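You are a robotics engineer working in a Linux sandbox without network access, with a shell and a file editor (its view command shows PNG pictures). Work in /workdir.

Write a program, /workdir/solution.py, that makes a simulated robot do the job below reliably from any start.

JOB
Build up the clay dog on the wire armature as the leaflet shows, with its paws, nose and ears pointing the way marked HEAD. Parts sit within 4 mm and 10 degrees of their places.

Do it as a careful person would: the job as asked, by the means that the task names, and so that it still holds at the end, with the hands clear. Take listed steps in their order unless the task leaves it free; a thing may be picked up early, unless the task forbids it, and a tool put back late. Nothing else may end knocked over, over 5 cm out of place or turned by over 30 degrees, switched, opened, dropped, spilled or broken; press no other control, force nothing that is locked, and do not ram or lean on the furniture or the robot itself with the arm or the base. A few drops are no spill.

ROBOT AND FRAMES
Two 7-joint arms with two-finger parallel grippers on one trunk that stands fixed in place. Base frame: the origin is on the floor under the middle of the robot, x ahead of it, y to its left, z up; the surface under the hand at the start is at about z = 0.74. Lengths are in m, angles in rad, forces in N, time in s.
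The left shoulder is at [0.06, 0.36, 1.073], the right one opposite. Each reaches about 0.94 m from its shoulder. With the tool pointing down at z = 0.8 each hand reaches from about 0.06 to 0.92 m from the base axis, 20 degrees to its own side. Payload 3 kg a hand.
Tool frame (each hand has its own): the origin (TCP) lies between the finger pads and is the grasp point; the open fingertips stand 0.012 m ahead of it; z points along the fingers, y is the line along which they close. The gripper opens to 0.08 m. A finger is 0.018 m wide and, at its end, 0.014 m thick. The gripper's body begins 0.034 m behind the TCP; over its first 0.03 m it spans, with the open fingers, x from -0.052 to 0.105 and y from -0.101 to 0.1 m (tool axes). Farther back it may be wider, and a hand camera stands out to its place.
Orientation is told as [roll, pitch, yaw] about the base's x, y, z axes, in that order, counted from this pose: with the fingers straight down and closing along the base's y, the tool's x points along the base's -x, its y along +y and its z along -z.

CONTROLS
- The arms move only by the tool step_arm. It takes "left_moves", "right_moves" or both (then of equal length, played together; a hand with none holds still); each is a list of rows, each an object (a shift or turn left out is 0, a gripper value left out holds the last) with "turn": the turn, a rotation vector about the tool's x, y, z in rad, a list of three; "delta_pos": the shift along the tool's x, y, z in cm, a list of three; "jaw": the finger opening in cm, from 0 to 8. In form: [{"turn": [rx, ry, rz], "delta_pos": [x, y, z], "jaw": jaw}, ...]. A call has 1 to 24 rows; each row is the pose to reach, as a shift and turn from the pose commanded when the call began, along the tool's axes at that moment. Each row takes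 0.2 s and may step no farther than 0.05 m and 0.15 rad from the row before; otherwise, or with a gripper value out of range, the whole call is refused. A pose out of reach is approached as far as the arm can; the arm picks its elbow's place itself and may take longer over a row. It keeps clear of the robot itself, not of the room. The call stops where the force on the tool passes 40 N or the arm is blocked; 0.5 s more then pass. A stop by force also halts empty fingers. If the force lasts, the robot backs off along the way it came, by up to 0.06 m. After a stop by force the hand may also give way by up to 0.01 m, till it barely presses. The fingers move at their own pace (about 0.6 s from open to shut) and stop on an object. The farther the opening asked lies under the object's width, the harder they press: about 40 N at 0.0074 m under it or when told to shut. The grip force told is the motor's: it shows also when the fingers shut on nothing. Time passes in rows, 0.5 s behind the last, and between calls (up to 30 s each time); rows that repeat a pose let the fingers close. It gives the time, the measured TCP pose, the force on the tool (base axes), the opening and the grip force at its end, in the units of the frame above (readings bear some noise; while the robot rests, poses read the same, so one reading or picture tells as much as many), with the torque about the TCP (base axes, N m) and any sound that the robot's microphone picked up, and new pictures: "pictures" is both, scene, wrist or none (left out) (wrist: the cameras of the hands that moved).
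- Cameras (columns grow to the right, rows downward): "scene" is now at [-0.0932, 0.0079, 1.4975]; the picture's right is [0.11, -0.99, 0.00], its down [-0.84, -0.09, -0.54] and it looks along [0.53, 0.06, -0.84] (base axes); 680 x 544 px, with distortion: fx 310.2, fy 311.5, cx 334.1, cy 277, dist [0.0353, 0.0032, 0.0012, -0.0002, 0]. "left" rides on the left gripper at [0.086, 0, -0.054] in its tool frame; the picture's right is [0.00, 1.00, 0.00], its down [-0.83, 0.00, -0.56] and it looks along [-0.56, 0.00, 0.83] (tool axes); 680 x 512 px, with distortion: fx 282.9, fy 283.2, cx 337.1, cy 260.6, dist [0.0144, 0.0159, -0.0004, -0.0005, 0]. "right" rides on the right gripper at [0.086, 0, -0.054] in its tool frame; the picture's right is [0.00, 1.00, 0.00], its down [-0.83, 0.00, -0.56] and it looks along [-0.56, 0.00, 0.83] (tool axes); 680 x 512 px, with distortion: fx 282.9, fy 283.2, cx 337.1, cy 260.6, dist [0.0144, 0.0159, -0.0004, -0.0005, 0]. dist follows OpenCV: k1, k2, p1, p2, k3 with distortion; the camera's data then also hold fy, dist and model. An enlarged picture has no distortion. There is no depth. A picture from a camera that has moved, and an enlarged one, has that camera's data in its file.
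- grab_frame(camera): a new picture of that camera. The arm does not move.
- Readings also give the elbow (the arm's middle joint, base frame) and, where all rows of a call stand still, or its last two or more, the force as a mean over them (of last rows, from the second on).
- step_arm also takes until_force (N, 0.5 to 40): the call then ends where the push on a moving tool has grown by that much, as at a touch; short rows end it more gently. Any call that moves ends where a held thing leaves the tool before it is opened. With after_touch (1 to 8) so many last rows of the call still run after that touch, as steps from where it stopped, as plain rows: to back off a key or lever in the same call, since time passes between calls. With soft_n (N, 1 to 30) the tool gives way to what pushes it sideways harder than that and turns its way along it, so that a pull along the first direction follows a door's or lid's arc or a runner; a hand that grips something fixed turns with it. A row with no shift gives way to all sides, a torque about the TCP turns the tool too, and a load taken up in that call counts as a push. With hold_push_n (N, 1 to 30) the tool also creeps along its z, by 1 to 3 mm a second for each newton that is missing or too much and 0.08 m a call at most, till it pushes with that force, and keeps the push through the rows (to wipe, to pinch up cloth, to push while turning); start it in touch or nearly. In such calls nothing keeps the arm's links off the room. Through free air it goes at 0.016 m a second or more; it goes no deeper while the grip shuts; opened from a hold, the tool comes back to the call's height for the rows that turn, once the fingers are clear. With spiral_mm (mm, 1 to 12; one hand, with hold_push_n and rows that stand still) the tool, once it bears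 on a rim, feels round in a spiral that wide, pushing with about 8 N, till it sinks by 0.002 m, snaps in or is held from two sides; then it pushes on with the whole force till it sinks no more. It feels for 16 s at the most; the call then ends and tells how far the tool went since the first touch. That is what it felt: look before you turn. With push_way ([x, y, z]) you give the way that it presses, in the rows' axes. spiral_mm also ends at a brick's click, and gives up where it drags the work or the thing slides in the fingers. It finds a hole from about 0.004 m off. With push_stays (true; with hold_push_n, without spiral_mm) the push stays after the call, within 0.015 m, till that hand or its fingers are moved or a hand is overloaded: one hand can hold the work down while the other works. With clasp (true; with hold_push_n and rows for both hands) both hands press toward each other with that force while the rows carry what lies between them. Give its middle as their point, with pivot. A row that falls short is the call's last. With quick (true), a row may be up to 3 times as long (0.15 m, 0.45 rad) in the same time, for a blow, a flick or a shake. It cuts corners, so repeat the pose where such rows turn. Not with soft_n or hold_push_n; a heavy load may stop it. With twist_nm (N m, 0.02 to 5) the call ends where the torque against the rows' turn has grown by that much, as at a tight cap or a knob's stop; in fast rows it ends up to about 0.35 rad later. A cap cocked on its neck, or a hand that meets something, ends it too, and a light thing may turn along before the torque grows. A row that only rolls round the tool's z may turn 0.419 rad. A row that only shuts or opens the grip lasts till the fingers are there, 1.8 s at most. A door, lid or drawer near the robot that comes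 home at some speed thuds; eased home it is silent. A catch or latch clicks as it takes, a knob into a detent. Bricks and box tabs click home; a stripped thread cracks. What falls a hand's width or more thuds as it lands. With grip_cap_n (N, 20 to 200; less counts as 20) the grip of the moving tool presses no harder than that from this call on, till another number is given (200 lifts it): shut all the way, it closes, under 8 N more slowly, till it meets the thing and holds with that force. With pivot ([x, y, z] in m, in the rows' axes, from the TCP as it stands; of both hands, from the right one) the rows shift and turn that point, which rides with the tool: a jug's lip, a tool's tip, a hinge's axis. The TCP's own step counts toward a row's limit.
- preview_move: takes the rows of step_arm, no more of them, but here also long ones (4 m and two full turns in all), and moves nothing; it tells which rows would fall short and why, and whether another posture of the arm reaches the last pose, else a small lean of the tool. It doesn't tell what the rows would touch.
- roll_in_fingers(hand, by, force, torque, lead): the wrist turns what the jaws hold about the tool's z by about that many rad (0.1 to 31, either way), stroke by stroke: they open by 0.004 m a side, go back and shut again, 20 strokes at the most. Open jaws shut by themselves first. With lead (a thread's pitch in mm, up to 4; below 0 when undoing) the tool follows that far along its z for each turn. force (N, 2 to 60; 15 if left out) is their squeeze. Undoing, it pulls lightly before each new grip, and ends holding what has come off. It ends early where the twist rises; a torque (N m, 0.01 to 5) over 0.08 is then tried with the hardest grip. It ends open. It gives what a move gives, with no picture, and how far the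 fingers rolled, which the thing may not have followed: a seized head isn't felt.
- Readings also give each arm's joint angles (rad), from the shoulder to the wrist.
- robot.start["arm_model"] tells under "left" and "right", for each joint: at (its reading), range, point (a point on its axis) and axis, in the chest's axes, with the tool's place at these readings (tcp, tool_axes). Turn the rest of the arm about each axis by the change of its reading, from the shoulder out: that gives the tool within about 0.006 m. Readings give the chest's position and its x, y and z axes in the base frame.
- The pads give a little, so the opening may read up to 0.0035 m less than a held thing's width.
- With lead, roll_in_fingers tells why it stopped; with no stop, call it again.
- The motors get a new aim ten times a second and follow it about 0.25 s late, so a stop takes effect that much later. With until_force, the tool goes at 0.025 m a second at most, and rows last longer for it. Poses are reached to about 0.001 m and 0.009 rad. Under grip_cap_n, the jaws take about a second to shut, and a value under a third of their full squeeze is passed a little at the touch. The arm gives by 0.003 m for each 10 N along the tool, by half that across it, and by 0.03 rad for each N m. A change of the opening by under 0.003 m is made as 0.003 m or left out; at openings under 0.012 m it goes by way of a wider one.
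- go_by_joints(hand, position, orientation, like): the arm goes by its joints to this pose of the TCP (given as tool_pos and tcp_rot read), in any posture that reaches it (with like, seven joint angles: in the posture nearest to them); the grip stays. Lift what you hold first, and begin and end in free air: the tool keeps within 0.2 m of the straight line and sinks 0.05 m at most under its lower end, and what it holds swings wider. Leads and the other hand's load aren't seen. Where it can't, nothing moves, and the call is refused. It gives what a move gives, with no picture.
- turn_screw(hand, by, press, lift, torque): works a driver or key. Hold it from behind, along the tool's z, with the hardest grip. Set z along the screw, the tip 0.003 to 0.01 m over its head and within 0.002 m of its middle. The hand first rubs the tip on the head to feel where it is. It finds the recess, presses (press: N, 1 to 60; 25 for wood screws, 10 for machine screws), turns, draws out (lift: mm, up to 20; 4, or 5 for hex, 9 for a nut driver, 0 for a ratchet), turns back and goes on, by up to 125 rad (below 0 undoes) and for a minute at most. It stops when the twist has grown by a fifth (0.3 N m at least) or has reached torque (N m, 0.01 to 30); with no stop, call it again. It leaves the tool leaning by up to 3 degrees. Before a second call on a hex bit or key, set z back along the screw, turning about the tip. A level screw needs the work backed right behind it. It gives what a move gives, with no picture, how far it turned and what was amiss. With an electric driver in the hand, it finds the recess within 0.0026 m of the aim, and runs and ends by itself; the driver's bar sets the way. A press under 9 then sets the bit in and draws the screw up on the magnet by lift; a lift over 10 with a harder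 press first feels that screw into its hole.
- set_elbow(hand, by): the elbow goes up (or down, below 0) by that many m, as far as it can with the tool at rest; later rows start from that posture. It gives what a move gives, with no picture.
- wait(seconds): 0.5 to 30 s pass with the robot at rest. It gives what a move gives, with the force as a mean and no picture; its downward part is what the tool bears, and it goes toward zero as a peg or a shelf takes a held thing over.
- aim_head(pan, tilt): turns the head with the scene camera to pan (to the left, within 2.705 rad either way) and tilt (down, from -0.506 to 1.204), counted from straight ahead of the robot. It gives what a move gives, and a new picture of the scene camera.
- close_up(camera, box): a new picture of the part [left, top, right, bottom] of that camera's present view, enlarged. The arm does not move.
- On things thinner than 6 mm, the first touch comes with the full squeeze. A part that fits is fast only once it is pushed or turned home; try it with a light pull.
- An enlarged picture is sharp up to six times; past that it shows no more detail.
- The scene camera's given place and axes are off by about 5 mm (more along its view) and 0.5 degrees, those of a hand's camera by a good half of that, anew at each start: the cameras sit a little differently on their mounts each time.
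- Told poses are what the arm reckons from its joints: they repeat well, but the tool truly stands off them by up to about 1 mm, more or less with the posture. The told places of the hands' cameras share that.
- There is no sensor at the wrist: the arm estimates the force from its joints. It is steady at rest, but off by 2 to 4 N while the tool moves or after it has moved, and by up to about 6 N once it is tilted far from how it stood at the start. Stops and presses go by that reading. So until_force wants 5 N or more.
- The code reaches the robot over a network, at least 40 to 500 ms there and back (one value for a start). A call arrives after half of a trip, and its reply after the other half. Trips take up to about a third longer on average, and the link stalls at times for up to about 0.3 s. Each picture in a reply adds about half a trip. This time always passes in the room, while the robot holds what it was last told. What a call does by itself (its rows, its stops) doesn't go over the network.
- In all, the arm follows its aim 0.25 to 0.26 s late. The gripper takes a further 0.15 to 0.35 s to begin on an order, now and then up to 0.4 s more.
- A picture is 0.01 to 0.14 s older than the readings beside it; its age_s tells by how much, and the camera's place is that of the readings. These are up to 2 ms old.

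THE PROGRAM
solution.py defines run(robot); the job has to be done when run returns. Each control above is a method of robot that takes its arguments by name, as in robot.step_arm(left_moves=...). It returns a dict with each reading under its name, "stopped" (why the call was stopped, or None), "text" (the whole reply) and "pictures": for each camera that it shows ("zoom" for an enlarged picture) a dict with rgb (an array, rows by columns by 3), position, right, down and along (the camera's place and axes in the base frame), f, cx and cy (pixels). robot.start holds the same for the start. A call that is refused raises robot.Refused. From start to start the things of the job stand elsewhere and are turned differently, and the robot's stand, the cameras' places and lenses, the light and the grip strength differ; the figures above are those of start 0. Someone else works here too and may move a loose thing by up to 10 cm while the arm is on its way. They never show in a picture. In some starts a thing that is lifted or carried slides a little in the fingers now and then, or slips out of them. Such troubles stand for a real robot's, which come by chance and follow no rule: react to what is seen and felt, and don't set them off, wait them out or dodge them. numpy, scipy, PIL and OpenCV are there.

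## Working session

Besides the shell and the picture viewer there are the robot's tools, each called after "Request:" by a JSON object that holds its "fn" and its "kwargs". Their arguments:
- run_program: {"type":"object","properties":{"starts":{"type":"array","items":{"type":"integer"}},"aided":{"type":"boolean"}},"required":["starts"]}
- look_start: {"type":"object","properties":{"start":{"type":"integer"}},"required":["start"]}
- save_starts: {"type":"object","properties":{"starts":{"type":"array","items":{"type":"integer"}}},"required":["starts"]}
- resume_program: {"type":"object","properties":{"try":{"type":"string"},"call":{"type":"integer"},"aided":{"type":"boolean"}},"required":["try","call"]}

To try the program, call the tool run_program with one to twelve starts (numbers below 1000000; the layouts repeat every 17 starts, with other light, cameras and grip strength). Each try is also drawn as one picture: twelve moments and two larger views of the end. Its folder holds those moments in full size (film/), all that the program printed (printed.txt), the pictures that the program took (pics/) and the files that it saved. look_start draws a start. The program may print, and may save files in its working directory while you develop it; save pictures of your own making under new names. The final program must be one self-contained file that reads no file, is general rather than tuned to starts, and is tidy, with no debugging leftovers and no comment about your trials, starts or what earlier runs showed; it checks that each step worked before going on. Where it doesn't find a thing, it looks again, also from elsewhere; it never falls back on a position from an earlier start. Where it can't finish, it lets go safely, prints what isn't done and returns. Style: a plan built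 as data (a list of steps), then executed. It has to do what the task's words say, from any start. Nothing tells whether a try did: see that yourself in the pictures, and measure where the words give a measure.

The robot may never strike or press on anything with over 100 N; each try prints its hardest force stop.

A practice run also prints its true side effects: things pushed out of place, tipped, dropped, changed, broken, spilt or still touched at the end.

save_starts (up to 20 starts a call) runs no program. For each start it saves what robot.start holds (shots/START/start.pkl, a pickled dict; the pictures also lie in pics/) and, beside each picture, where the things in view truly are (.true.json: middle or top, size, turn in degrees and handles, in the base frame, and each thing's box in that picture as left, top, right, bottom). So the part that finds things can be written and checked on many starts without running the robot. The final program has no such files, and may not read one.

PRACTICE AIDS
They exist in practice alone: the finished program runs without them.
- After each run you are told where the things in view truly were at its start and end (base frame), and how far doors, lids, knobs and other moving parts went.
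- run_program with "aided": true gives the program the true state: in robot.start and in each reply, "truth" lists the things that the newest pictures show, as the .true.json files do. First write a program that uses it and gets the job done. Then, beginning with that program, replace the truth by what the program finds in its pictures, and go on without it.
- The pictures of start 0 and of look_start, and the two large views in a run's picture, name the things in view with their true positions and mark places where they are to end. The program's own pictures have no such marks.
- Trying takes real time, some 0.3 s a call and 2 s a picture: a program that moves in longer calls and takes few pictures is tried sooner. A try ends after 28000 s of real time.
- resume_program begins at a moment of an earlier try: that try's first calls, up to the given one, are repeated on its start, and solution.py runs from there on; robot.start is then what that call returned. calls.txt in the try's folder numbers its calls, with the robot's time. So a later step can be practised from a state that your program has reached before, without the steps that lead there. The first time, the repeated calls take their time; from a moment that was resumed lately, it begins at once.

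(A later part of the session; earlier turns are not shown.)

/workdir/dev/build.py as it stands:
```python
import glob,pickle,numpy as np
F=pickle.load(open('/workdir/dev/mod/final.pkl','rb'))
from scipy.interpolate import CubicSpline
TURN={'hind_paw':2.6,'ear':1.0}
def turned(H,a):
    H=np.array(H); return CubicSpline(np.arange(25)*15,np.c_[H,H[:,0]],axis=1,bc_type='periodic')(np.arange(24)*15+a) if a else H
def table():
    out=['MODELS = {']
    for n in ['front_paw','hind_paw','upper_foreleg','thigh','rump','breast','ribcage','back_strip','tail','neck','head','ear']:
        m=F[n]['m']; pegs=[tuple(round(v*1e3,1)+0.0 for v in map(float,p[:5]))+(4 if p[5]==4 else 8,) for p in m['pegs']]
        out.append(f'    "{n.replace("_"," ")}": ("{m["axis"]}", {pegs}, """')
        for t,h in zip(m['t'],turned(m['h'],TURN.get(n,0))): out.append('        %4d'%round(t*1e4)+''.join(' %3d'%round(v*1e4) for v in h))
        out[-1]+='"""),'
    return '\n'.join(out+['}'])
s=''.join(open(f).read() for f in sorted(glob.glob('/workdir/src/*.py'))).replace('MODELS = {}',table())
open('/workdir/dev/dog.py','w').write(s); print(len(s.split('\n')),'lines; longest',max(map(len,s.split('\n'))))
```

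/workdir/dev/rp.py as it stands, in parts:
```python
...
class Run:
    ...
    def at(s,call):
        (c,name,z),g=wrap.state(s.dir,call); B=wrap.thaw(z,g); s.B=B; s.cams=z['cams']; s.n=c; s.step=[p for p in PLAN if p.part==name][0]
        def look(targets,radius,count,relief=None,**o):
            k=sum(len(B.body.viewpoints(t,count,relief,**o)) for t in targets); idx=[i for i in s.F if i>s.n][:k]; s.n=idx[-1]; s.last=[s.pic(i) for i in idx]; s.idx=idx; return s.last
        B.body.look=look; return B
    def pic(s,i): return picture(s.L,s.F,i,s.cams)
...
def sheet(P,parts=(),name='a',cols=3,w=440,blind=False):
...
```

```bash
cd /workdir; cat dev/wrap.py dev/rp.py dev/ed.py dev/final.py
```

```text
"""dev only: runs dog.py with logging, recording and state snapshots"""
import sys,os,time,pickle,copy,traceback,resource,importlib
os.environ['OMP_NUM_THREADS']=os.environ['OPENBLAS_NUM_THREADS']='1'
import dog
from dog import *
cv2.setNumThreads(1)
np.set_printoptions(precision=1,suppress=True,linewidth=200)
def slim(r):
    r=dict(r); r['pictures']={k:{a:b for a,b in p.items() if a!='rgb'} for k,p in (r.get('pictures') or {}).items()}; return r
class Rec:
    def __init__(s,rb):
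        s.rb=rb; s.start=rb.start; s.Refused=rb.Refused; s.f=open('rec.pkl','wb'); s.n=0; s.t=0; s.put(('start',{},slim(rb.start)))
    def put(s,x): pickle.dump(x,s.f); s.f.flush()
    def __getattr__(s,name):
        def call(**kw):
            s.n+=1
            try: r=getattr(s.rb,name)(**kw)
            except s.rb.Refused as e: s.put((name,kw,str(e))); dog.note('  refused',name,str(e)[:100]); raise
            s.t=r.get('time_s',s.t); s.put((name,kw,slim(r)))
            if r.get('stopped') or 'thud' in r['text']: dog.note('  STOP',name,str(r.get('stopped'))[:110],'THUD' if 'thud' in r['text'] else '')
            return r
        return call
def desc(m):
    out=''
    for pl in (m.start,m.goal):
        R=pl.frame[:3,:3]@m.grip[:3,:3]; c,o,d=pl.judge(m.grip[:3,:3],m.grip[None,:3,3],np.array([m.width]),pl.drop)[:,0]
        out+=' | (%.3f %.3f) up%3.0f tilt%+3.0f roll%+3.0f az%4.0f c%.1f drop%.0f'%(*pl.frame[:2,3],np.degrees(np.arccos(pl.frame[2,2].clip(-1,1))),np.degrees(np.arctan2(R[2,0],-R[2,2])),np.degrees(np.arcsin(R[2,1])),np.degrees(np.arctan2(-R[0,1],R[1,1])),c,d*1e3)
    return '%.1f %s w%.0f'%(m.cost,m.hand[0],m.width*1e3)+out
def freeze(B):
    S=B.scene; f=lambda L:[(p.shape.name,p.frame,p.match) for p in L]
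    d={k:v for k,v in S.__dict__.items() if k not in('shapes','loose','built','ground')}
    return dict(d=d,loose=f(S.loose),built=f(S.built),cams=copy.deepcopy(B.body.cameras),arms=B.body.arms,offsets=dict(B.offsets),shunned=list(B.shunned))
def thaw(z,ground,B=None,shapes={}):
    if not shapes: shapes.update({n:Shape(n) for n in MODELS})
    if B is None: B=Builder.__new__(Builder); B.body=Body.__new__(Body)
    B.shapes=shapes; S=Scene.__new__(Scene); S.troubled=[]; S.__dict__.update(z['d']); S.shapes=shapes; S.ground=Relief(ground)
    S.loose,S.built=[[Part(shapes[n],F,m) for n,F,m in z[k]] for k in('loose','built')]
    B.scene=S; B.body.cameras=z['cams']; B.body.arms=z['arms']; [setattr(a,'side',SIDE[h]) for h,a in z['arms'].items()]; B.offsets=z['offsets']; B.shunned=z['shunned']; return B
def read(name):
    L=[]
    with open(name,'rb') as f:
        while True:
            try: L.append(pickle.load(f))
            except Exception: return L
def state(run,call):
    L=[z for z in read(run+'/states.pkl') if z[0]<=call]; return L[-1],np.load(run+'/ground.npz')['g']
def main(robot,resume=None,until=None):
    r=Rec(robot); log=open('log.txt','w'); t0=time.time()
    def note(*a):
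        if a[0]=='ATTEMPT': snap(*a[1:]); a=(a[0],a[2].part)
        print('%d %.0fs c%.0f'%(r.n,r.t,time.process_time()),*[desc(x) if isinstance(x,Move) else x for x in a],file=log,flush=True)
    dog.note=note
    import builtins
    def pr(*a): note('PRINT',*a); builtins.print(r.n,*a)
    dog.print=pr
    sf=open('states.pkl','wb')
    def snap(B,step):
        if not os.path.exists('ground.npz'): np.savez_compressed('ground.npz',g=B.scene.ground.heights); note('armature',six(pose(turn_z(np.pi/2)),B.scene.armature),{h:v*1e3 for h,v in B.offsets.items()},len(B.scene.loose))
        pickle.dump((r.n,step.part,freeze(B)),sf); sf.flush()
        if step.part==until: raise Unfinished('dev stop')
    prep=Builder.prepare
    def prepare(B,step):
        if step is PLAN[0]: snap(B,step)
        prep(B,step)
    Builder.prepare=prepare
    if resume:
        (n,part,z),g=state(*resume)
        def init(B,rb):
            B.body=Body.__new__(Body); B.body.robot=rb; B.body.reading=rb.wait(seconds=.5); B.body.parked=set(); thaw(z,g,B)
        Builder.__init__=init; Builder.map_table=lambda B:None; Builder.prepare=lambda B,s:None
        k=[s.part for s in PLAN].index(part); build=Builder.build
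        Builder.build=lambda B,step:build(B,step) if PLAN.index(step)>=k else None
    try: dog.run(r)
    except Exception: note(traceback.format_exc()); print(traceback.format_exc()[-900:])
    print('calls',r.n,'sim %.0f cpu %.0f real %.0f rss %d'%(r.t,time.process_time(),time.time()-t0,resource.getrusage(0).ru_maxrss/1e3))

def relief_image(S,centre=None,half=.2,zoom=2):
    H=S.relief().widened(.001).heights
    im=cv2.applyColorMap((np.sqrt((H-.739)/.36).clip(0,1)*255).astype(np.uint8),cv2.COLORMAP_TURBO)
    cv2.polylines(im,[((S.edge[:,0]-AREA[0])*1000)[:,::-1].astype(np.int32)],True,(255,255,255),1)
    im[S.ground.cells(S.strays)]=255
    if centre is not None:
        im=np.pad(im,((300,300),(300,300),(0,0))); i,j=((np.array(centre)[:2]-AREA[0])*1000+300).astype(int); h=int(half*1000); im=im[i-h:i+h,j-h:j+h]
    return cv2.resize(im[::-1,::-1],None,fx=zoom,fy=zoom,interpolation=cv2.INTER_NEAREST if zoom>=1 else cv2.INTER_AREA)
"""replay helpers"""
from i1 import *
class Run:
    def __init__(s,run):
        s.dir=run if '/' in run else sorted(glob.glob('/workdir/runs/*_start'+run))[-1]; s.L,s.F=run_pics(s.dir)
    def at(s,call):
        (c,name,z),g=wrap.state(s.dir,call); B=wrap.thaw(z,g); s.B=B; s.cams=z['cams']; s.n=c; s.step=[p for p in PLAN if p.part==name][0]
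        def look(targets,radius,count,relief=None,**o):
            k=sum(len(B.body.viewpoints(t,count,relief,**o)) for t in targets); idx=[i for i in s.F if i>s.n][:k]; s.n=idx[-1]; s.last=[s.pic(i) for i in idx]; s.idx=idx; return s.last
        B.body.look=look; return B
    def pic(s,i): return picture(s.L,s.F,i,s.cams)
    def truth(s,i,name):
        return [t for t in s.L[i][2].get('truth') or [] if t['name']=='clay '+name]
    def tool(s,i,h):
        b=Body.__new__(Body); b.reading=s.L[i][2]; return b.tool(h)
def sheet(P,parts=(),name='a',cols=3,w=440,blind=False):
    ims=[]
    for p in P:
        im=p.rgb.copy()
        if blind: im[p.blind]=im[p.blind]*.6+[0,0,100]
        for q in parts:
            try:
                for u in q.shape.outline(p,p.holder@q.frame,.002)[1]: cv2.circle(im,tuple(u.round().astype(int)),1,(0,255,255),-1)
            except Exception: pass
        ims.append(cv2.resize(im,(w,w*3//4),interpolation=cv2.INTER_AREA))
    ims+=[ims[0]*0]*(-len(ims)%cols); cv2.imwrite(f'/workdir/v/{name}.png',np.vstack([np.hstack(ims[i:i+cols]) for i in range(0,len(ims),cols)])[...,::-1])
def show(S,name=None): print([(p.shape.name,(p.centre*1e3).round().astype(int).tolist(),round(float(p.match),2)) for p in S.loose if name in(None,p.shape.name)])
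def sub(f,a,b):
    f="/workdir/"+(f if "/" in f or "." in f else "src/"+f+".py"); s=open(f).read(); assert s.count(a)==1,(f,a,s.count(a)); open(f,'w').write(s.replace(a,b))
def cut(f,a,b,new):
    f="/workdir/"+(f if "/" in f or "." in f else "src/"+f+".py"); s=open(f).read(); i=s.index(a); j=s.index(b,i) if b else len(s); open(f,'w').write(s[:i]+new+s[j:])
import re,subprocess
subprocess.run(['python3','/workdir/dev/build.py'])
s=open('/workdir/dev/dog.py').read()
s=s[:s.index('\n\ndef note(')].rstrip('\n')+'\n'
s=''.join(l for l in s.splitlines(True) if not re.match(r'\s*note\(',l))
open('/workdir/dev/clean.py','w').write(s)
for i,l in enumerate(s.split('\n'),1):
    if len(l)>120: print(i,len(l),l)
print(len(s.split('\n')),'lines')
```

```bash
cd /workdir; ls runs/026_start221; grep -v "^ *hover\|^ *peck\|^ *down" runs/026_start221/log.txt | cut -c1-260 | tail -75
```

```text
calls.txt
film
film.png
ground.npz
log.txt
pics
printed.txt
rec.pkl
solution.py
states.pkl
1232 2116s c286 move ribcage stage 6.8 r w61 | (0.392 -0.143) up 66 tilt +2 roll +5 az 176 c0.0 drop0 | (0.323 0.043) up 66 tilt +2 roll +5 az 131 c0.0 drop0
1240 2160s c286 grasp 60.6 58.6 [0.0, 0.3, 0.0, 0.1, -0.1, -1.4]
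1242 2163s c286   STOP step_arm stopped in row 4 (right hand): the held thing left the tool; the commanded pose is now the measured one 
1247 2170s c286 PRINT Trying again, as the ribcage slipped.
1247 2170s c286 ATTEMPT ribcage
1298 2237s c327 move ribcage stage 10.8 l w61 | (0.393 0.007) up113 tilt +5 roll -7 az   3 c0.0 drop0 | (0.361 0.453) up113 tilt +5 roll -7 az   3 c0.0 drop0
1305 2282s c327 grasp 61.2 54.2 [-0.1, 0.1, 0.2, -0.2, 0.1, 0.2]
1307 2284s c327 PRINT Trying again, as the fingers missed the ribcage.
1307 2284s c327 ATTEMPT ribcage
1324 2312s c364 move ribcage stage 12.7 l w62 | (0.392 0.016) up113 tilt -1 roll+15 az  21 c0.0 drop0 | (0.356 0.453) up113 tilt -1 roll+15 az  21 c0.0 drop0
1332 2359s c364 grasp 61.6 62.0 [-0.1, -0.3, 0.2, -0.0, -0.5, 0.5]
1336 2364s c364 glance ribcage [13.7, -2.1, -22.7, 4.3, 11.3, 0.4] 0.8
1339 2371s c364   STOP step_arm stopped in row 16 (left hand): the force on the tool changed by as much as was asked; the commanded pose now l 
1343 2378s c364 PRINT Trying again, as the ribcage has shifted in the fingers.
1343 2378s c364 ATTEMPT ribcage
1359 2404s c437 move ribcage stage 9.4 r w61 | (0.389 0.013) up113 tilt+26 roll +7 az-164 c0.0 drop0 | (0.350 -0.462) up113 tilt+26 roll +7 az -29 c0.0 drop0
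1366 2449s c437 grasp 60.6 60.8 [0.1, 0.1, -0.0, -0.0, 0.3, -0.2]
1370 2454s c437 glance ribcage [-2.4, 0.4, -1.2, 0.7, -1.5, 1.3] 0.84
1380 2469s c438 measure ribcage [2.9, -0.5, 1.9, 0.0, 1.8, -1.0] 0.62
1384 2478s c438  hover [0.2, 0.3, -0.0, 0.1, -0.3, -0.1]
1385 2479s c438  peck 1.1 [1.5, 2.8, 2.8]
1389 2486s c438 ATTEMPT ribcage
1405 2509s c441 move ribcage stage 15.4 r w71 | (0.351 -0.463) up112 tilt+52 roll +4 az  58 c0.7 drop0 | (0.362 -0.442) up  8 tilt-52 roll +1 az  64 c0.9 drop1
1413 2526s c441 grasp 70.7 69.8 [-0.0, -0.1, 0.1, 0.1, 0.2, 0.2]
1416 2529s c441 glance ribcage [58.3, 6.7, 1.2, -6.3, 45.0, 32.4] 0.9
1418 2531s c441   STOP step_arm stopped in row 4 (right hand): the force on the tool changed by as much as was asked; the commanded pose now l 
1422 2537s c441 PRINT Trying again, as the ribcage sits badly in the fingers.
1422 2537s c441 ATTEMPT ribcage
1438 2562s c447 move ribcage stage 12.5 r w71 | (0.350 -0.458) up 80 tilt+20 roll +3 az  58 c0.7 drop0 | (0.362 -0.442) up  8 tilt-52 roll +0 az  61 c0.8 drop0
1446 2583s c447 grasp 71.3 70.4 [-0.1, -0.0, -0.2, -0.1, -0.3, 0.4]
1449 2585s c447 glance ribcage [25.4, 3.9, 3.0, -5.2, 25.6, 8.0] 0.9
1451 2588s c447   STOP step_arm stopped in row 5 (right hand): the force on the tool changed by as much as was asked; the commanded pose now l 
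1455 2594s c447 PRINT Trying again, as the ribcage sits badly in the fingers.
1455 2594s c447 ATTEMPT ribcage
1471 2618s c496 move ribcage stage 11.5 l w68 | (0.371 -0.430) up113 tilt+38 roll-10 az  69 c0.0 drop0 | (0.372 0.453) up113 tilt+38 roll-10 az-111 c0.0 drop0
1478 2662s c496 grasp 68.0 67.9 [-0.2, 0.0, -0.2, 0.0, 0.3, 0.1]
1482 2668s c496 glance ribcage [-5.9, 1.0, -2.9, -2.4, -3.5, 0.2] 0.73
1492 2683s c497 measure ribcage [5.8, -0.8, 2.7, 1.9, 3.8, 0.8] 0.65
1496 2692s c497  hover [0.1, -0.1, 0.3, 0.9, 0.1, 0.2]
1497 2694s c497  peck -0.3 [-1.4, -1.5, 5.7]
1501 2701s c497 ATTEMPT ribcage
1517 2725s c558 move ribcage stage 4.0 l w67 | (0.368 0.453) up112 tilt+23 roll +3 az  67 c0.0 drop0 | (0.385 0.470) up112 tilt+23 roll +3 az 112 c0.0 drop0
1525 2771s c558 grasp 67.2 66.7 [-0.1, 0.3, 0.1, -0.2, -0.1, 0.5]
1529 2777s c558 glance ribcage [2.3, -0.0, 1.6, 1.3, 2.6, 1.2] 0.95
1539 2792s c558 measure ribcage [0.7, -0.3, -0.6, -1.0, 0.5, -0.1] 0.87
1543 2806s c558  hover [-0.3, 0.1, -0.2, 0.2, 0.6, -0.0]
1544 2807s c558  peck 0.9 [-0.4, 0.5, -0.3]
1548 2813s c558 ATTEMPT ribcage
1564 2839s c591 move ribcage stage 4.1 l w67 | (0.384 0.469) up113 tilt+23 roll -3 az -68 c0.0 drop0 | (0.350 0.450) up113 tilt+23 roll -3 az -68 c0.0 drop0
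1572 2884s c591 grasp 66.9 66.7 [-0.1, -0.1, 0.3, 0.3, 0.1, -0.2]
1576 2889s c591 glance ribcage [-3.2, 1.2, -1.6, -0.2, -0.7, -0.7] 0.6
1586 2907s c592 measure ribcage [-0.1, -0.0, 0.7, -0.2, 0.4, 1.1] 0.59
1591 2919s c592  hover [0.0, 0.3, -0.3, -0.0, 0.2, -0.6]
1592 2920s c592  peck 1.1 [0.2, -1.8, 0.7]
1596 2926s c592 ATTEMPT ribcage
1612 2950s c594 move ribcage stage 17.6 l w71 | (0.348 0.450) up112 tilt+52 roll-10 az -65 c0.7 drop0 | (0.358 0.428) up  8 tilt-52 roll -2 az -80 c0.8 drop1
1620 2968s c594 grasp 70.9 69.8 [-0.6, -0.0, -0.1, -0.3, 0.1, -0.2]
1623 2970s c595 glance ribcage [49.9, -7.1, -0.4, 6.2, 39.9, 28.1] 0.92
1625 2972s c595   STOP step_arm stopped in row 3 (left hand): the force on the tool changed by as much as was asked; the commanded pose now li 
1629 2978s c595 PRINT Trying again, as the ribcage sits badly in the fingers.
1629 2978s c595 ATTEMPT ribcage
1645 3004s c632 move ribcage stage 4.1 l w67 | (0.352 0.421) up112 tilt+22 roll -3 az -59 c0.0 drop0 | (0.336 0.447) up112 tilt+22 roll -3 az -59 c0.0 drop0
1653 3048s c632 grasp 66.9 66.3 [0.0, 0.1, -0.4, 0.7, 0.3, 0.7]
1657 3054s c632 glance ribcage [-1.4, 0.7, -0.1, -0.2, -1.0, 0.1] 0.6
1667 3070s c633 measure ribcage [0.9, -0.3, 0.8, -0.4, 0.3, 1.5] 0.6
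1671 3082s c633  hover [-0.1, 0.2, -0.4, 0.1, 0.6, -0.3]
1672 3083s c633   STOP step_arm stopped in row 3 (left hand): the force on the tool changed by as much as was asked; the commanded pose now li 
1672 3083s c633  peck -1.9 [-0.2, -1.1, 3.2]
1676 3089s c633 ATTEMPT ribcage
1692 3114s c635 move ribcage stage 21.7 l w71 | (0.337 0.443) up112 tilt+52 roll-10 az -55 c0.7 drop0 | (0.353 0.461) up  8 tilt-52 roll -2 az -70 c0.8 drop0
1701 3133s c635 grasp 70.9 69.8 [0.0, -0.1, -0.3, 0.3, -0.3, 0.5]
1704 3135s c635 glance ribcage [55.0, -7.2, -0.3, 5.7, 42.4, 32.6] 0.87
1706 3137s c636   STOP step_arm stopped in row 3 (left hand): the force on the tool changed by as much as was asked; the commanded pose now li 
1710 3143s c636 PRINT Trying again, as the ribcage sits badly in the fingers.
1710 3143s c636 PRINT Stopped, as the ribcage could not be put on. Not done: ribcage, back strip, tail, neck, head, ear.
```

```bash
cd /workdir; for d in runs/*_start*; do n=${d##*start}; if [ $((n % 17)) = 0 ]; then echo "== $d"; if [ -f $d/log.txt ]; then grep -i "ribcage" $d/log.txt | grep -v "ATTEMPT\|inspect" | cut -c1-230; else cat $d/printed.txt | tail -5; fi; fi; done 2>/dev/null | tail -90
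```

```text
== runs/002_start0
chest position: [-0.0002, -0.0, 1.0731]
chest axes: [[1.0, 0.0002, 0.0], [-0.0002, 1.0, 0.0], [0.0, 0.0, 1.0]]
head pan, tilt: [0.11, 1.004]
dict_keys(['stopped', 'text', 'taken', 'truth', 'pictures'])
4.27 times; it has an f, cx and cy of its own {'position': array([-0.0932,  0.0079,  1.4975]), 'right': array([ 0.1106, -0.9939,  0.    ]), 'down': array([-0.8384, -0.0933, -0.537 ]), 'along': array([ 0.5337,  0.0594, -0.8436]), 'f': 1323.8, 'cx': 357.2, 'cy': 873.8, 'age_s': 0.095} (545, 680, 3)
== runs/003_start0
== runs/004_start0
[{'name': 'clay front paw', 'centre': [0.402, 0.099, 0.766], 'size': [0.028, 0.019, 0.052], 'yaw': -36.0, 'tilt': 0, 'foot_top_z': [0.74, 0.792]}, {'name': 'clay front paw', 'centre': [0.385, 0.021, 0.766], 'size': [0.028, 0.019, 0.052], 'yaw': 137.0, 'tilt': 0, 'foot_top_z': [0.74, 0.792]}]
real time 28.16343379020691
== runs/013_start102
32 100 138.1
== runs/015_start119
1180 2125s c123 move ribcage stage 7.0 l w61 | (0.392 -0.144) up 66 tilt+32 roll +5 az 176 c0.0 drop0 | (0.347 0.399) up 85 tilt-43 roll -5 az 176 c0.0 drop0
1200 2169s c124 measure ribcage left [-0.4, 0.5, 0.8, 0.4, -0.8, -0.6] 0.79
1225 2216s c125 move ribcage seat 7.5 l w46 | (0.334 0.404) up 85 tilt+55 roll -0 az  43 c0.0 drop0 | (0.499 0.001) up  0 tilt-30 roll +0 az -90 c1.8 drop7
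1245 2254s c125 measure ribcage left [-0.6, -0.5, 0.7, -1.6, -0.2, 2.1] 0.86
== runs/016_start136
998 1720s c129 move ribcage stage 7.4 l w61 | (0.392 -0.144) up 66 tilt+47 roll +5 az 176 c0.0 drop0 | (0.352 0.399) up 85 tilt-28 roll -5 az 176 c0.0 drop0
1017 1768s c130 measure ribcage left [-0.9, 0.6, 0.7, -1.0, -2.0, -1.1] 0.71
1042 1813s c132 move ribcage seat 7.7 l w48 | (0.354 0.397) up 85 tilt+55 roll -0 az  57 c0.0 drop0 | (0.500 0.001) up  0 tilt-30 roll +0 az -90 c2.2 drop9
1062 1851s c132 measure ribcage left [0.6, -0.4, 0.7, -1.1, -0.0, 1.7] 0.9
== runs/018_start170
950 1725s c132 move ribcage stage 7.4 l w61 | (0.393 -0.143) up 66 tilt+47 roll +5 az 176 c0.0 drop0 | (0.347 0.399) up 85 tilt-28 roll -5 az 176 c0.0 drop0
969 1770s c132 measure ribcage left [-0.5, 0.0, 0.2, 1.4, -0.8, -0.5] 0.73
994 1818s c133 move ribcage seat 8.8 l w49 | (0.348 0.398) up 85 tilt+55 roll -2 az  72 c0.0 drop0 | (0.501 0.002) up  0 tilt-30 roll-15 az -90 c2.2 drop9
1014 1858s c134 measure ribcage left [-0.5, -0.8, 0.7, -1.2, -0.5, 0.5] 0.88
== runs/019_start170
== runs/020_start170
== runs/021_start187
Trying again, as the fingers missed the ear.
The dog is built.
== runs/023_start204
Trying again, as the breast slipped.
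The dog is built.
== runs/026_start221
1232 2116s c286 move ribcage stage 6.8 r w61 | (0.392 -0.143) up 66 tilt +2 roll +5 az 176 c0.0 drop0 | (0.323 0.043) up 66 tilt +2 roll +5 az 131 c0.0 drop0
1247 2170s c286 PRINT Trying again, as the ribcage slipped.
1298 2237s c327 move ribcage stage 10.8 l w61 | (0.393 0.007) up113 tilt +5 roll -7 az   3 c0.0 drop0 | (0.361 0.453) up113 tilt +5 roll -7 az   3 c0.0 drop0
1307 2284s c327 PRINT Trying again, as the fingers missed the ribcage.
1324 2312s c364 move ribcage stage 12.7 l w62 | (0.392 0.016) up113 tilt -1 roll+15 az  21 c0.0 drop0 | (0.356 0.453) up113 tilt -1 roll+15 az  21 c0.0 drop0
1336 2364s c364 glance ribcage [13.7, -2.1, -22.7, 4.3, 11.3, 0.4] 0.8
1343 2378s c364 PRINT Trying again, as the ribcage has shifted in the fingers.
1359 2404s c437 move ribcage stage 9.4 r w61 | (0.389 0.013) up113 tilt+26 roll +7 az-164 c0.0 drop0 | (0.350 -0.462) up113 tilt+26 roll +7 az -29 c0.0 drop0
1370 2454s c437 glance ribcage [-2.4, 0.4, -1.2, 0.7, -1.5, 1.3] 0.84
1380 2469s c438 measure ribcage [2.9, -0.5, 1.9, 0.0, 1.8, -1.0] 0.62
1405 2509s c441 move ribcage stage 15.4 r w71 | (0.351 -0.463) up112 tilt+52 roll +4 az  58 c0.7 drop0 | (0.362 -0.442) up  8 tilt-52 roll +1 az  64 c0.9 drop1
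1416 2529s c441 glance ribcage [58.3, 6.7, 1.2, -6.3, 45.0, 32.4] 0.9
1422 2537s c441 PRINT Trying again, as the ribcage sits badly in the fingers.
1438 2562s c447 move ribcage stage 12.5 r w71 | (0.350 -0.458) up 80 tilt+20 roll +3 az  58 c0.7 drop0 | (0.362 -0.442) up  8 tilt-52 roll +0 az  61 c0.8 drop0
1449 2585s c447 glance ribcage [25.4, 3.9, 3.0, -5.2, 25.6, 8.0] 0.9
1455 2594s c447 PRINT Trying again, as the ribcage sits badly in the fingers.
1471 2618s c496 move ribcage stage 11.5 l w68 | (0.371 -0.430) up113 tilt+38 roll-10 az  69 c0.0 drop0 | (0.372 0.453) up113 tilt+38 roll-10 az-111 c0.0 drop0
1482 2668s c496 glance ribcage [-5.9, 1.0, -2.9, -2.4, -3.5, 0.2] 0.73
1492 2683s c497 measure ribcage [5.8, -0.8, 2.7, 1.9, 3.8, 0.8] 0.65
1517 2725s c558 move ribcage stage 4.0 l w67 | (0.368 0.453) up112 tilt+23 roll +3 az  67 c0.0 drop0 | (0.385 0.470) up112 tilt+23 roll +3 az 112 c0.0 drop0
1529 2777s c558 glance ribcage [2.3, -0.0, 1.6, 1.3, 2.6, 1.2] 0.95
1539 2792s c558 measure ribcage [0.7, -0.3, -0.6, -1.0, 0.5, -0.1] 0.87
1564 2839s c591 move ribcage stage 4.1 l w67 | (0.384 0.469) up113 tilt+23 roll -3 az -68 c0.0 drop0 | (0.350 0.450) up113 tilt+23 roll -3 az -68 c0.0 drop0
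1576 2889s c591 glance ribcage [-3.2, 1.2, -1.6, -0.2, -0.7, -0.7] 0.6
1586 2907s c592 measure ribcage [-0.1, -0.0, 0.7, -0.2, 0.4, 1.1] 0.59
1612 2950s c594 move ribcage stage 17.6 l w71 | (0.348 0.450) up112 tilt+52 roll-10 az -65 c0.7 drop0 | (0.358 0.428) up  8 tilt-52 roll -2 az -80 c0.8 drop1
1623 2970s c595 glance ribcage [49.9, -7.1, -0.4, 6.2, 39.9, 28.1] 0.92
1629 2978s c595 PRINT Trying again, as the ribcage sits badly in the fingers.
1645 3004s c632 move ribcage stage 4.1 l w67 | (0.352 0.421) up112 tilt+22 roll -3 az -59 c0.0 drop0 | (0.336 0.447) up112 tilt+22 roll -3 az -59 c0.0 drop0
1657 3054s c632 glance ribcage [-1.4, 0.7, -0.1, -0.2, -1.0, 0.1] 0.6
1667 3070s c633 measure ribcage [0.9, -0.3, 0.8, -0.4, 0.3, 1.5] 0.6
1692 3114s c635 move ribcage stage 21.7 l w71 | (0.337 0.443) up112 tilt+52 roll-10 az -55 c0.7 drop0 | (0.353 0.461) up  8 tilt-52 roll -2 az -70 c0.8 drop0
1704 3135s c635 glance ribcage [55.0, -7.2, -0.3, 5.7, 42.4, 32.6] 0.87
1710 3143s c636 PRINT Trying again, as the ribcage sits badly in the fingers.
1710 3143s c636 PRINT Stopped, as the ribcage could not be put on. Not done: ribcage, back strip, tail, neck, head, ear.
```

```bash
cd /workdir; grep -v "^ *hover\|^ *peck\|^ *down" runs/026_start230/log.txt | grep -n "" | grep -A40 -m1 "ATTEMPT hind" | cut -c1-260
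```

```text
39:516 903s c115 ATTEMPT hind paw
40:548 951s c124 move hind paw seat 4.8 r w25 | (0.340 -0.244) up  0 tilt+45 roll -0 az  31 c0.0 drop0 | (0.564 -0.018) up  0 tilt+45 roll +0 az  -0 c0.0 drop0
41:556 975s c124 grasp 25.0 24.2 [0.1, 0.2, 0.2, -0.3, -0.4, 0.5]
42:560 980s c124 glance hind paw [1.8, -1.2, -8.1, 0.8, -2.3, -7.6] 0.81
43:586 1023s c125 inspect hind paw [0.0, -0.0, -32.1, -0.1, 0.1, 0.2] -0.17
44:586 1023s c125 PRINT Trying again, as the hind paw has shifted in the fingers.
45:586 1023s c125 ATTEMPT hind paw
46:618 1073s c133 move hind paw seat 5.9 r w25 | (0.455 -0.262) up  0 tilt+45 roll -0 az  77 c0.0 drop0 | (0.535 -0.018) up  0 tilt+45 roll +0 az 180 c0.0 drop0
47:626 1096s c133 grasp 25.0 24.2 [0.4, -0.1, -0.1, -0.1, -0.0, -0.4]
48:630 1101s c133 glance hind paw [-0.6, 0.4, 1.7, -1.3, 0.7, -3.1] 0.87
49:640 1118s c133 measure hind paw [0.3, -0.4, -0.7, 1.3, -0.2, 2.0] 0.81
50:644 1131s c133  hover [0.1, -0.2, -0.1, -0.6, 0.4, 0.5]
51:645 1133s c133  peck 8.3 [1.2, 1.9, 0.0]
52:647 1140s c133  down 0 [0.1, -0.1, -0.2, 1.1, 0.3, -0.8]
53:670 1174s c134 inspect hind paw [-0.2, 0.0, -1.9, -0.5, -0.1, 0.9] 0.59
54:670 1174s c134 ATTEMPT hind paw
55:686 1202s c138 move hind paw seat 7.7 r w25 | (0.339 -0.244) up  0 tilt+30 roll-15 az  16 c0.0 drop0 | (0.564 -0.018) up  0 tilt+30 roll-15 az -15 c0.0 drop0
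56:693 1219s c138 grasp 25.4 24.8 [-0.1, -0.3, 0.2, 0.4, 0.1, -1.2]
57:697 1224s c138 glance hind paw [1.5, 3.6, 5.4, -2.8, 2.7, -1.3] 0.74
58:707 1241s c139 measure hind paw [0.8, -0.7, 0.2, -0.0, 0.6, -0.5] 0.84
59:711 1253s c139  hover [0.4, 0.3, 0.1, -0.1, 0.3, 1.2]
60:712 1255s c139  peck 8.4 [0.4, -0.1, 1.1]
61:713 1257s c139   STOP step_arm stopped in row 8 (right hand): the force on the tool changed by as much as was asked; the commanded pose now l 
62:713 1257s c139  down 0 [-0.3, -0.1, -0.2, 46.0, -20.0, -87.2]
63:714 1260s c139   STOP step_arm stopped in row 12 (right hand): the force on the tool changed by as much as was asked; the commanded pose now  
64:714 1260s c139  down 0 [-0.8, 0.1, 0.2, 26.0, -9.0, -49.0]
65:715 1262s c139   STOP step_arm stopped in row 5 (right hand): the force on the tool changed by as much as was asked; the commanded pose now l 
66:715 1262s c139  down 0 [-0.6, -0.4, -0.2, 21.1, -6.1, -41.3]
67:716 1264s c139   STOP step_arm stopped in row 6 (right hand): the force on the tool changed by as much as was asked; the commanded pose now l 
68:716 1264s c139  down 0 [-1.0, -0.4, 0.0, 12.6, -3.0, -25.9]
69:739 1301s c139 inspect hind paw [-0.2, -0.1, 42.6, -0.2, -0.5, 0.6] 0.56
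70:747 1320s c141 grasp 17.8 16.6 [-0.5, -0.0, -0.1, 0.6, 0.8, -0.6]
71:771 1357s c142 inspect hind paw [0.1, -0.1, 20.4, -0.3, 1.0, 0.2] 0.61
72:778 1374s c144 grasp 23.9 17.3 [-0.1, -0.0, -0.1, 0.4, 1.1, -2.2]
73:803 1411s c145 inspect hind paw [0.0, -0.0, 47.2, -0.3, 0.1, -0.1] 0.53
74:810 1429s c146 grasp 18.3 15.5 [-0.1, -0.0, -0.1, 0.1, 0.4, 0.3]
75:835 1466s c147 inspect hind paw [-0.0, 0.2, 48.3, -0.1, -0.7, 0.2] 0.49
76:835 1466s c148 ATTEMPT upper foreleg
77:867 1518s c156 move upper foreleg stage 9.8 l w21 | (0.386 0.237) up 83 tilt -7 roll +0 az-178 c2.2 drop0 | (0.577 0.281) up 83 tilt -7 roll +0 az-178 c0.0 drop0
78:874 1542s c157 grasp 21.4 22.2 [0.2, 0.0, 0.2, -0.7, 0.2, 0.4]
79:877 1544s c157 glance upper foreleg [0.9, -1.4, -0.3, 2.1, 0.7, -0.8] 0.83
```

```bash
cd /workdir/dev; export OMP_NUM_THREADS=1 OPENBLAS_NUM_THREADS=1; cat > o1.py <<'E'
from rp import *
R=Run('230')
for i in list(range(706,720))+list(range(745,752))+list(range(776,783))+list(range(808,815)):
    n,kw,r=R.L[i]
    if n=='close_up' or isinstance(r,str): print(i,n); continue
    print(i,n,{k:v for k,v in kw.items() if 'moves' not in k and k not in('like','position','orientation')},np.round(r['right_tool_pos'],4).tolist(),np.degrees(r['right_tcp_rot']).round(0),r['right_wrist_force'],r['right_wrist_torque'],r['right_grip_width'],r['right_grip_force'],bool(r['stopped']))
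B=R.at(700); 
idx=[i for i in R.F if 716<i<840]; print(idx)
sheet([R.pic(i) for i in [idx[0],idx[2],idx[4],idx[6],idx[7],idx[9],idx[13],idx[14],idx[16],idx[20],idx[21],idx[23]]],cols=4,w=400)
E
python3 o1.py
```

```text
706 wait {'seconds': 0.5} [0.5001, -0.2701, 1.1697] [  0.   0. 177.] [0.7, -0.2, 2.7] [0.0, 0.05, 0.04] 0.0232 24.9 False
707 close_up
708 go_by_joints {'hand': 'left'} [0.5, -0.2701, 1.1697] [  0.   0. 177.] [1.3, 1.2, 0.0] [-0.07, 0.16, 0.03] 0.0232 25.2 False
709 go_by_joints {'hand': 'right'} [0.521, -0.0543, 1.19] [-13.  28. -27.] [-1.0, -0.3, 0.7] [0.07, -0.06, 0.04] 0.0232 24.8 False
710 step_arm {} [0.5733, -0.0258, 0.975] [-13.  28. -28.] [1.3, -0.2, 3.4] [-0.08, -0.09, 0.13] 0.0232 25.1 False
711 step_arm {} [0.5732, -0.0249, 0.9575] [-14.  28. -27.] [0.1, -0.3, 1.3] [0.01, -0.1, 0.13] 0.0232 25.0 False
712 step_arm {'until_force': 7} [0.5737, -0.0242, 0.9462] [-12.  28. -27.] [0.4, -0.1, 1.1] [0.36, -0.01, 0.03] 0.0232 25.0 False
713 step_arm {'until_force': 10} [0.5749, -0.0256, 0.9152] [-13.  28. -27.] [0.8, 2.4, 1.4] [0.0, -0.1, 0.14] 0.023 24.2 True
714 step_arm {'until_force': 10} [0.575, -0.0233, 0.8708] [-12.  28. -27.] [4.5, 4.1, 0.3] [0.23, -0.13, -0.19] 0.0168 22.3 True
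715 step_arm {'until_force': 10} [0.5759, -0.0226, 0.8613] [-12.  28. -27.] [0.5, -0.1, 3.1] [0.21, -0.2, -0.1] 0.0155 19.0 True
716 step_arm {'until_force': 10} [0.5758, -0.0231, 0.8434] [-12.  28. -27.] [3.9, 4.2, -0.2] [-0.01, -0.02, -0.05] 0.015 31.8 True
717 step_arm {'grip_cap_n': 25} [0.5758, -0.0231, 0.8433] [-12.  28. -27.] [0.2, 0.4, 0.5] [-0.18, 0.06, 0.02] 0.0442 0.0 False
718 wait {'seconds': 0.5} [0.5758, -0.0231, 0.8433] [-12.  28. -27.] [0.3, 0.3, 0.6] [-0.17, 0.07, 0.0] 0.0442 0.1 False
719 step_arm {} [0.5743, -0.0239, 0.8727] [-13.  28. -27.] [-0.8, -0.8, 0.7] [0.04, -0.06, 0.03] 0.0442 0.0 False
745 step_arm {'until_force': 8} [0.5691, -0.0184, 0.8268] [-20.  43. -32.] [-0.8, -0.4, 2.7] [0.0, -0.17, 0.17] 0.0301 0.1 False
746 step_arm {'grip_cap_n': 25} [0.5693, -0.0179, 0.8273] [-20.  43. -32.] [-0.2, 1.5, 3.0] [0.24, -0.27, 0.06] 0.0166 23.2 False
747 wait {'seconds': 0.5} [0.5693, -0.0179, 0.8273] [-20.  43. -32.] [0.0, 1.5, 3.0] [0.25, -0.27, 0.05] 0.0166 23.0 False
748 step_arm {'until_force': 10} [0.5686, -0.0235, 0.8275] [-21.  43. -74.] [2.0, 2.1, 3.6] [0.04, -0.28, -0.05] 0.0158 20.8 False
749 step_arm {'grip_cap_n': 25} [0.5671, -0.0239, 0.8263] [-21.  43. -74.] [0.7, 0.1, 1.4] [-0.29, 0.01, 0.11] 0.0299 0.0 False
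750 wait {'seconds': 0.5} [0.5672, -0.0238, 0.8265] [-21.  43. -74.] [0.6, 0.2, 1.5] [-0.3, 0.0, 0.1] 0.0299 0.0 False
751 step_arm {} [0.5672, -0.0237, 0.8568] [-21.  43. -74.] [-0.5, 0.0, 2.4] [-0.26, -0.13, 0.09] 0.0299 0.0 False
776 step_arm {'until_force': 8} [0.36, -0.59, 1.1897] [0. 0. 0.] [0.4, 0.1, 2.9] [-0.12, 0.09, 0.09] 0.0299 0.1 False
777 step_arm {'grip_cap_n': 25} [0.3599, -0.5899, 1.1897] [0. 0. 0.] [0.6, 0.0, 2.8] [-0.12, 0.11, 0.09] 0.0299 0.1 False
778 wait {'seconds': 0.5} [0.36, -0.5899, 1.1897] [0. 0. 0.] [0.4, -0.1, 2.9] [-0.1, 0.1, 0.09] 0.0299 0.1 False
779 step_arm {'grip_cap_n': 25} [0.36, -0.59, 1.1896] [0. 0. 0.] [0.7, 0.1, 3.0] [-0.13, 0.12, 0.1] 0.0299 0.0 False
780 wait {'seconds': 0.5} [0.36, -0.59, 1.1897] [0. 0. 0.] [0.6, -0.1, 2.8] [-0.11, 0.12, 0.1] 0.0299 0.0 False
781 step_arm {'grip_cap_n': 25} [0.36, -0.59, 1.1897] [0. 0. 0.] [0.5, -0.2, 2.8] [-0.09, 0.11, 0.1] 0.0299 0.1 False
782 wait {'seconds': 0.5} [0.36, -0.59, 1.1897] [0. 0. 0.] [0.6, -0.1, 2.9] [-0.11, 0.12, 0.09] 0.0299 0.0 False
808 step_arm {'until_force': 8} [0.5636, -0.0205, 0.831] [ 0. 45.  2.] [-0.4, -1.2, 3.2] [0.11, -0.32, -0.04] 0.0299 0.1 False
809 step_arm {'grip_cap_n': 25} [0.5633, -0.0201, 0.8307] [ 1. 45.  3.] [-0.9, 1.9, 1.0] [0.05, -0.21, 0.03] 0.0155 23.4 False
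810 wait {'seconds': 0.5} [0.5633, -0.0201, 0.8307] [ 1. 45.  3.] [-0.8, 2.1, 1.2] [0.05, -0.22, 0.04] 0.0155 23.2 False
811 step_arm {'grip_cap_n': 25} [0.5634, -0.021, 0.8306] [ 1. 45.  2.] [-0.3, 0.6, 1.5] [-0.07, -0.1, 0.22] 0.0306 0.0 False
812 wait {'seconds': 0.5} [0.5634, -0.021, 0.8306] [ 1. 45.  3.] [-0.4, 0.4, 1.6] [-0.05, -0.14, 0.2] 0.0306 0.1 False
813 step_arm {'grip_cap_n': 25} [0.5634, -0.021, 0.8306] [ 1. 45.  3.] [-0.4, 0.7, 1.4] [-0.08, -0.13, 0.21] 0.0306 0.0 False
814 wait {'seconds': 0.5} [0.5634, -0.021, 0.8306] [ 1. 45.  3.] [-0.3, 0.5, 1.4] [-0.06, -0.11, 0.2] 0.0306 0.0 False
[723, 726, 729, 733, 736, 739, 743, 755, 758, 761, 765, 768, 771, 774, 787, 790, 793, 797, 800, 803, 806, 819, 822, 825, 829, 832, 835, 838]
```

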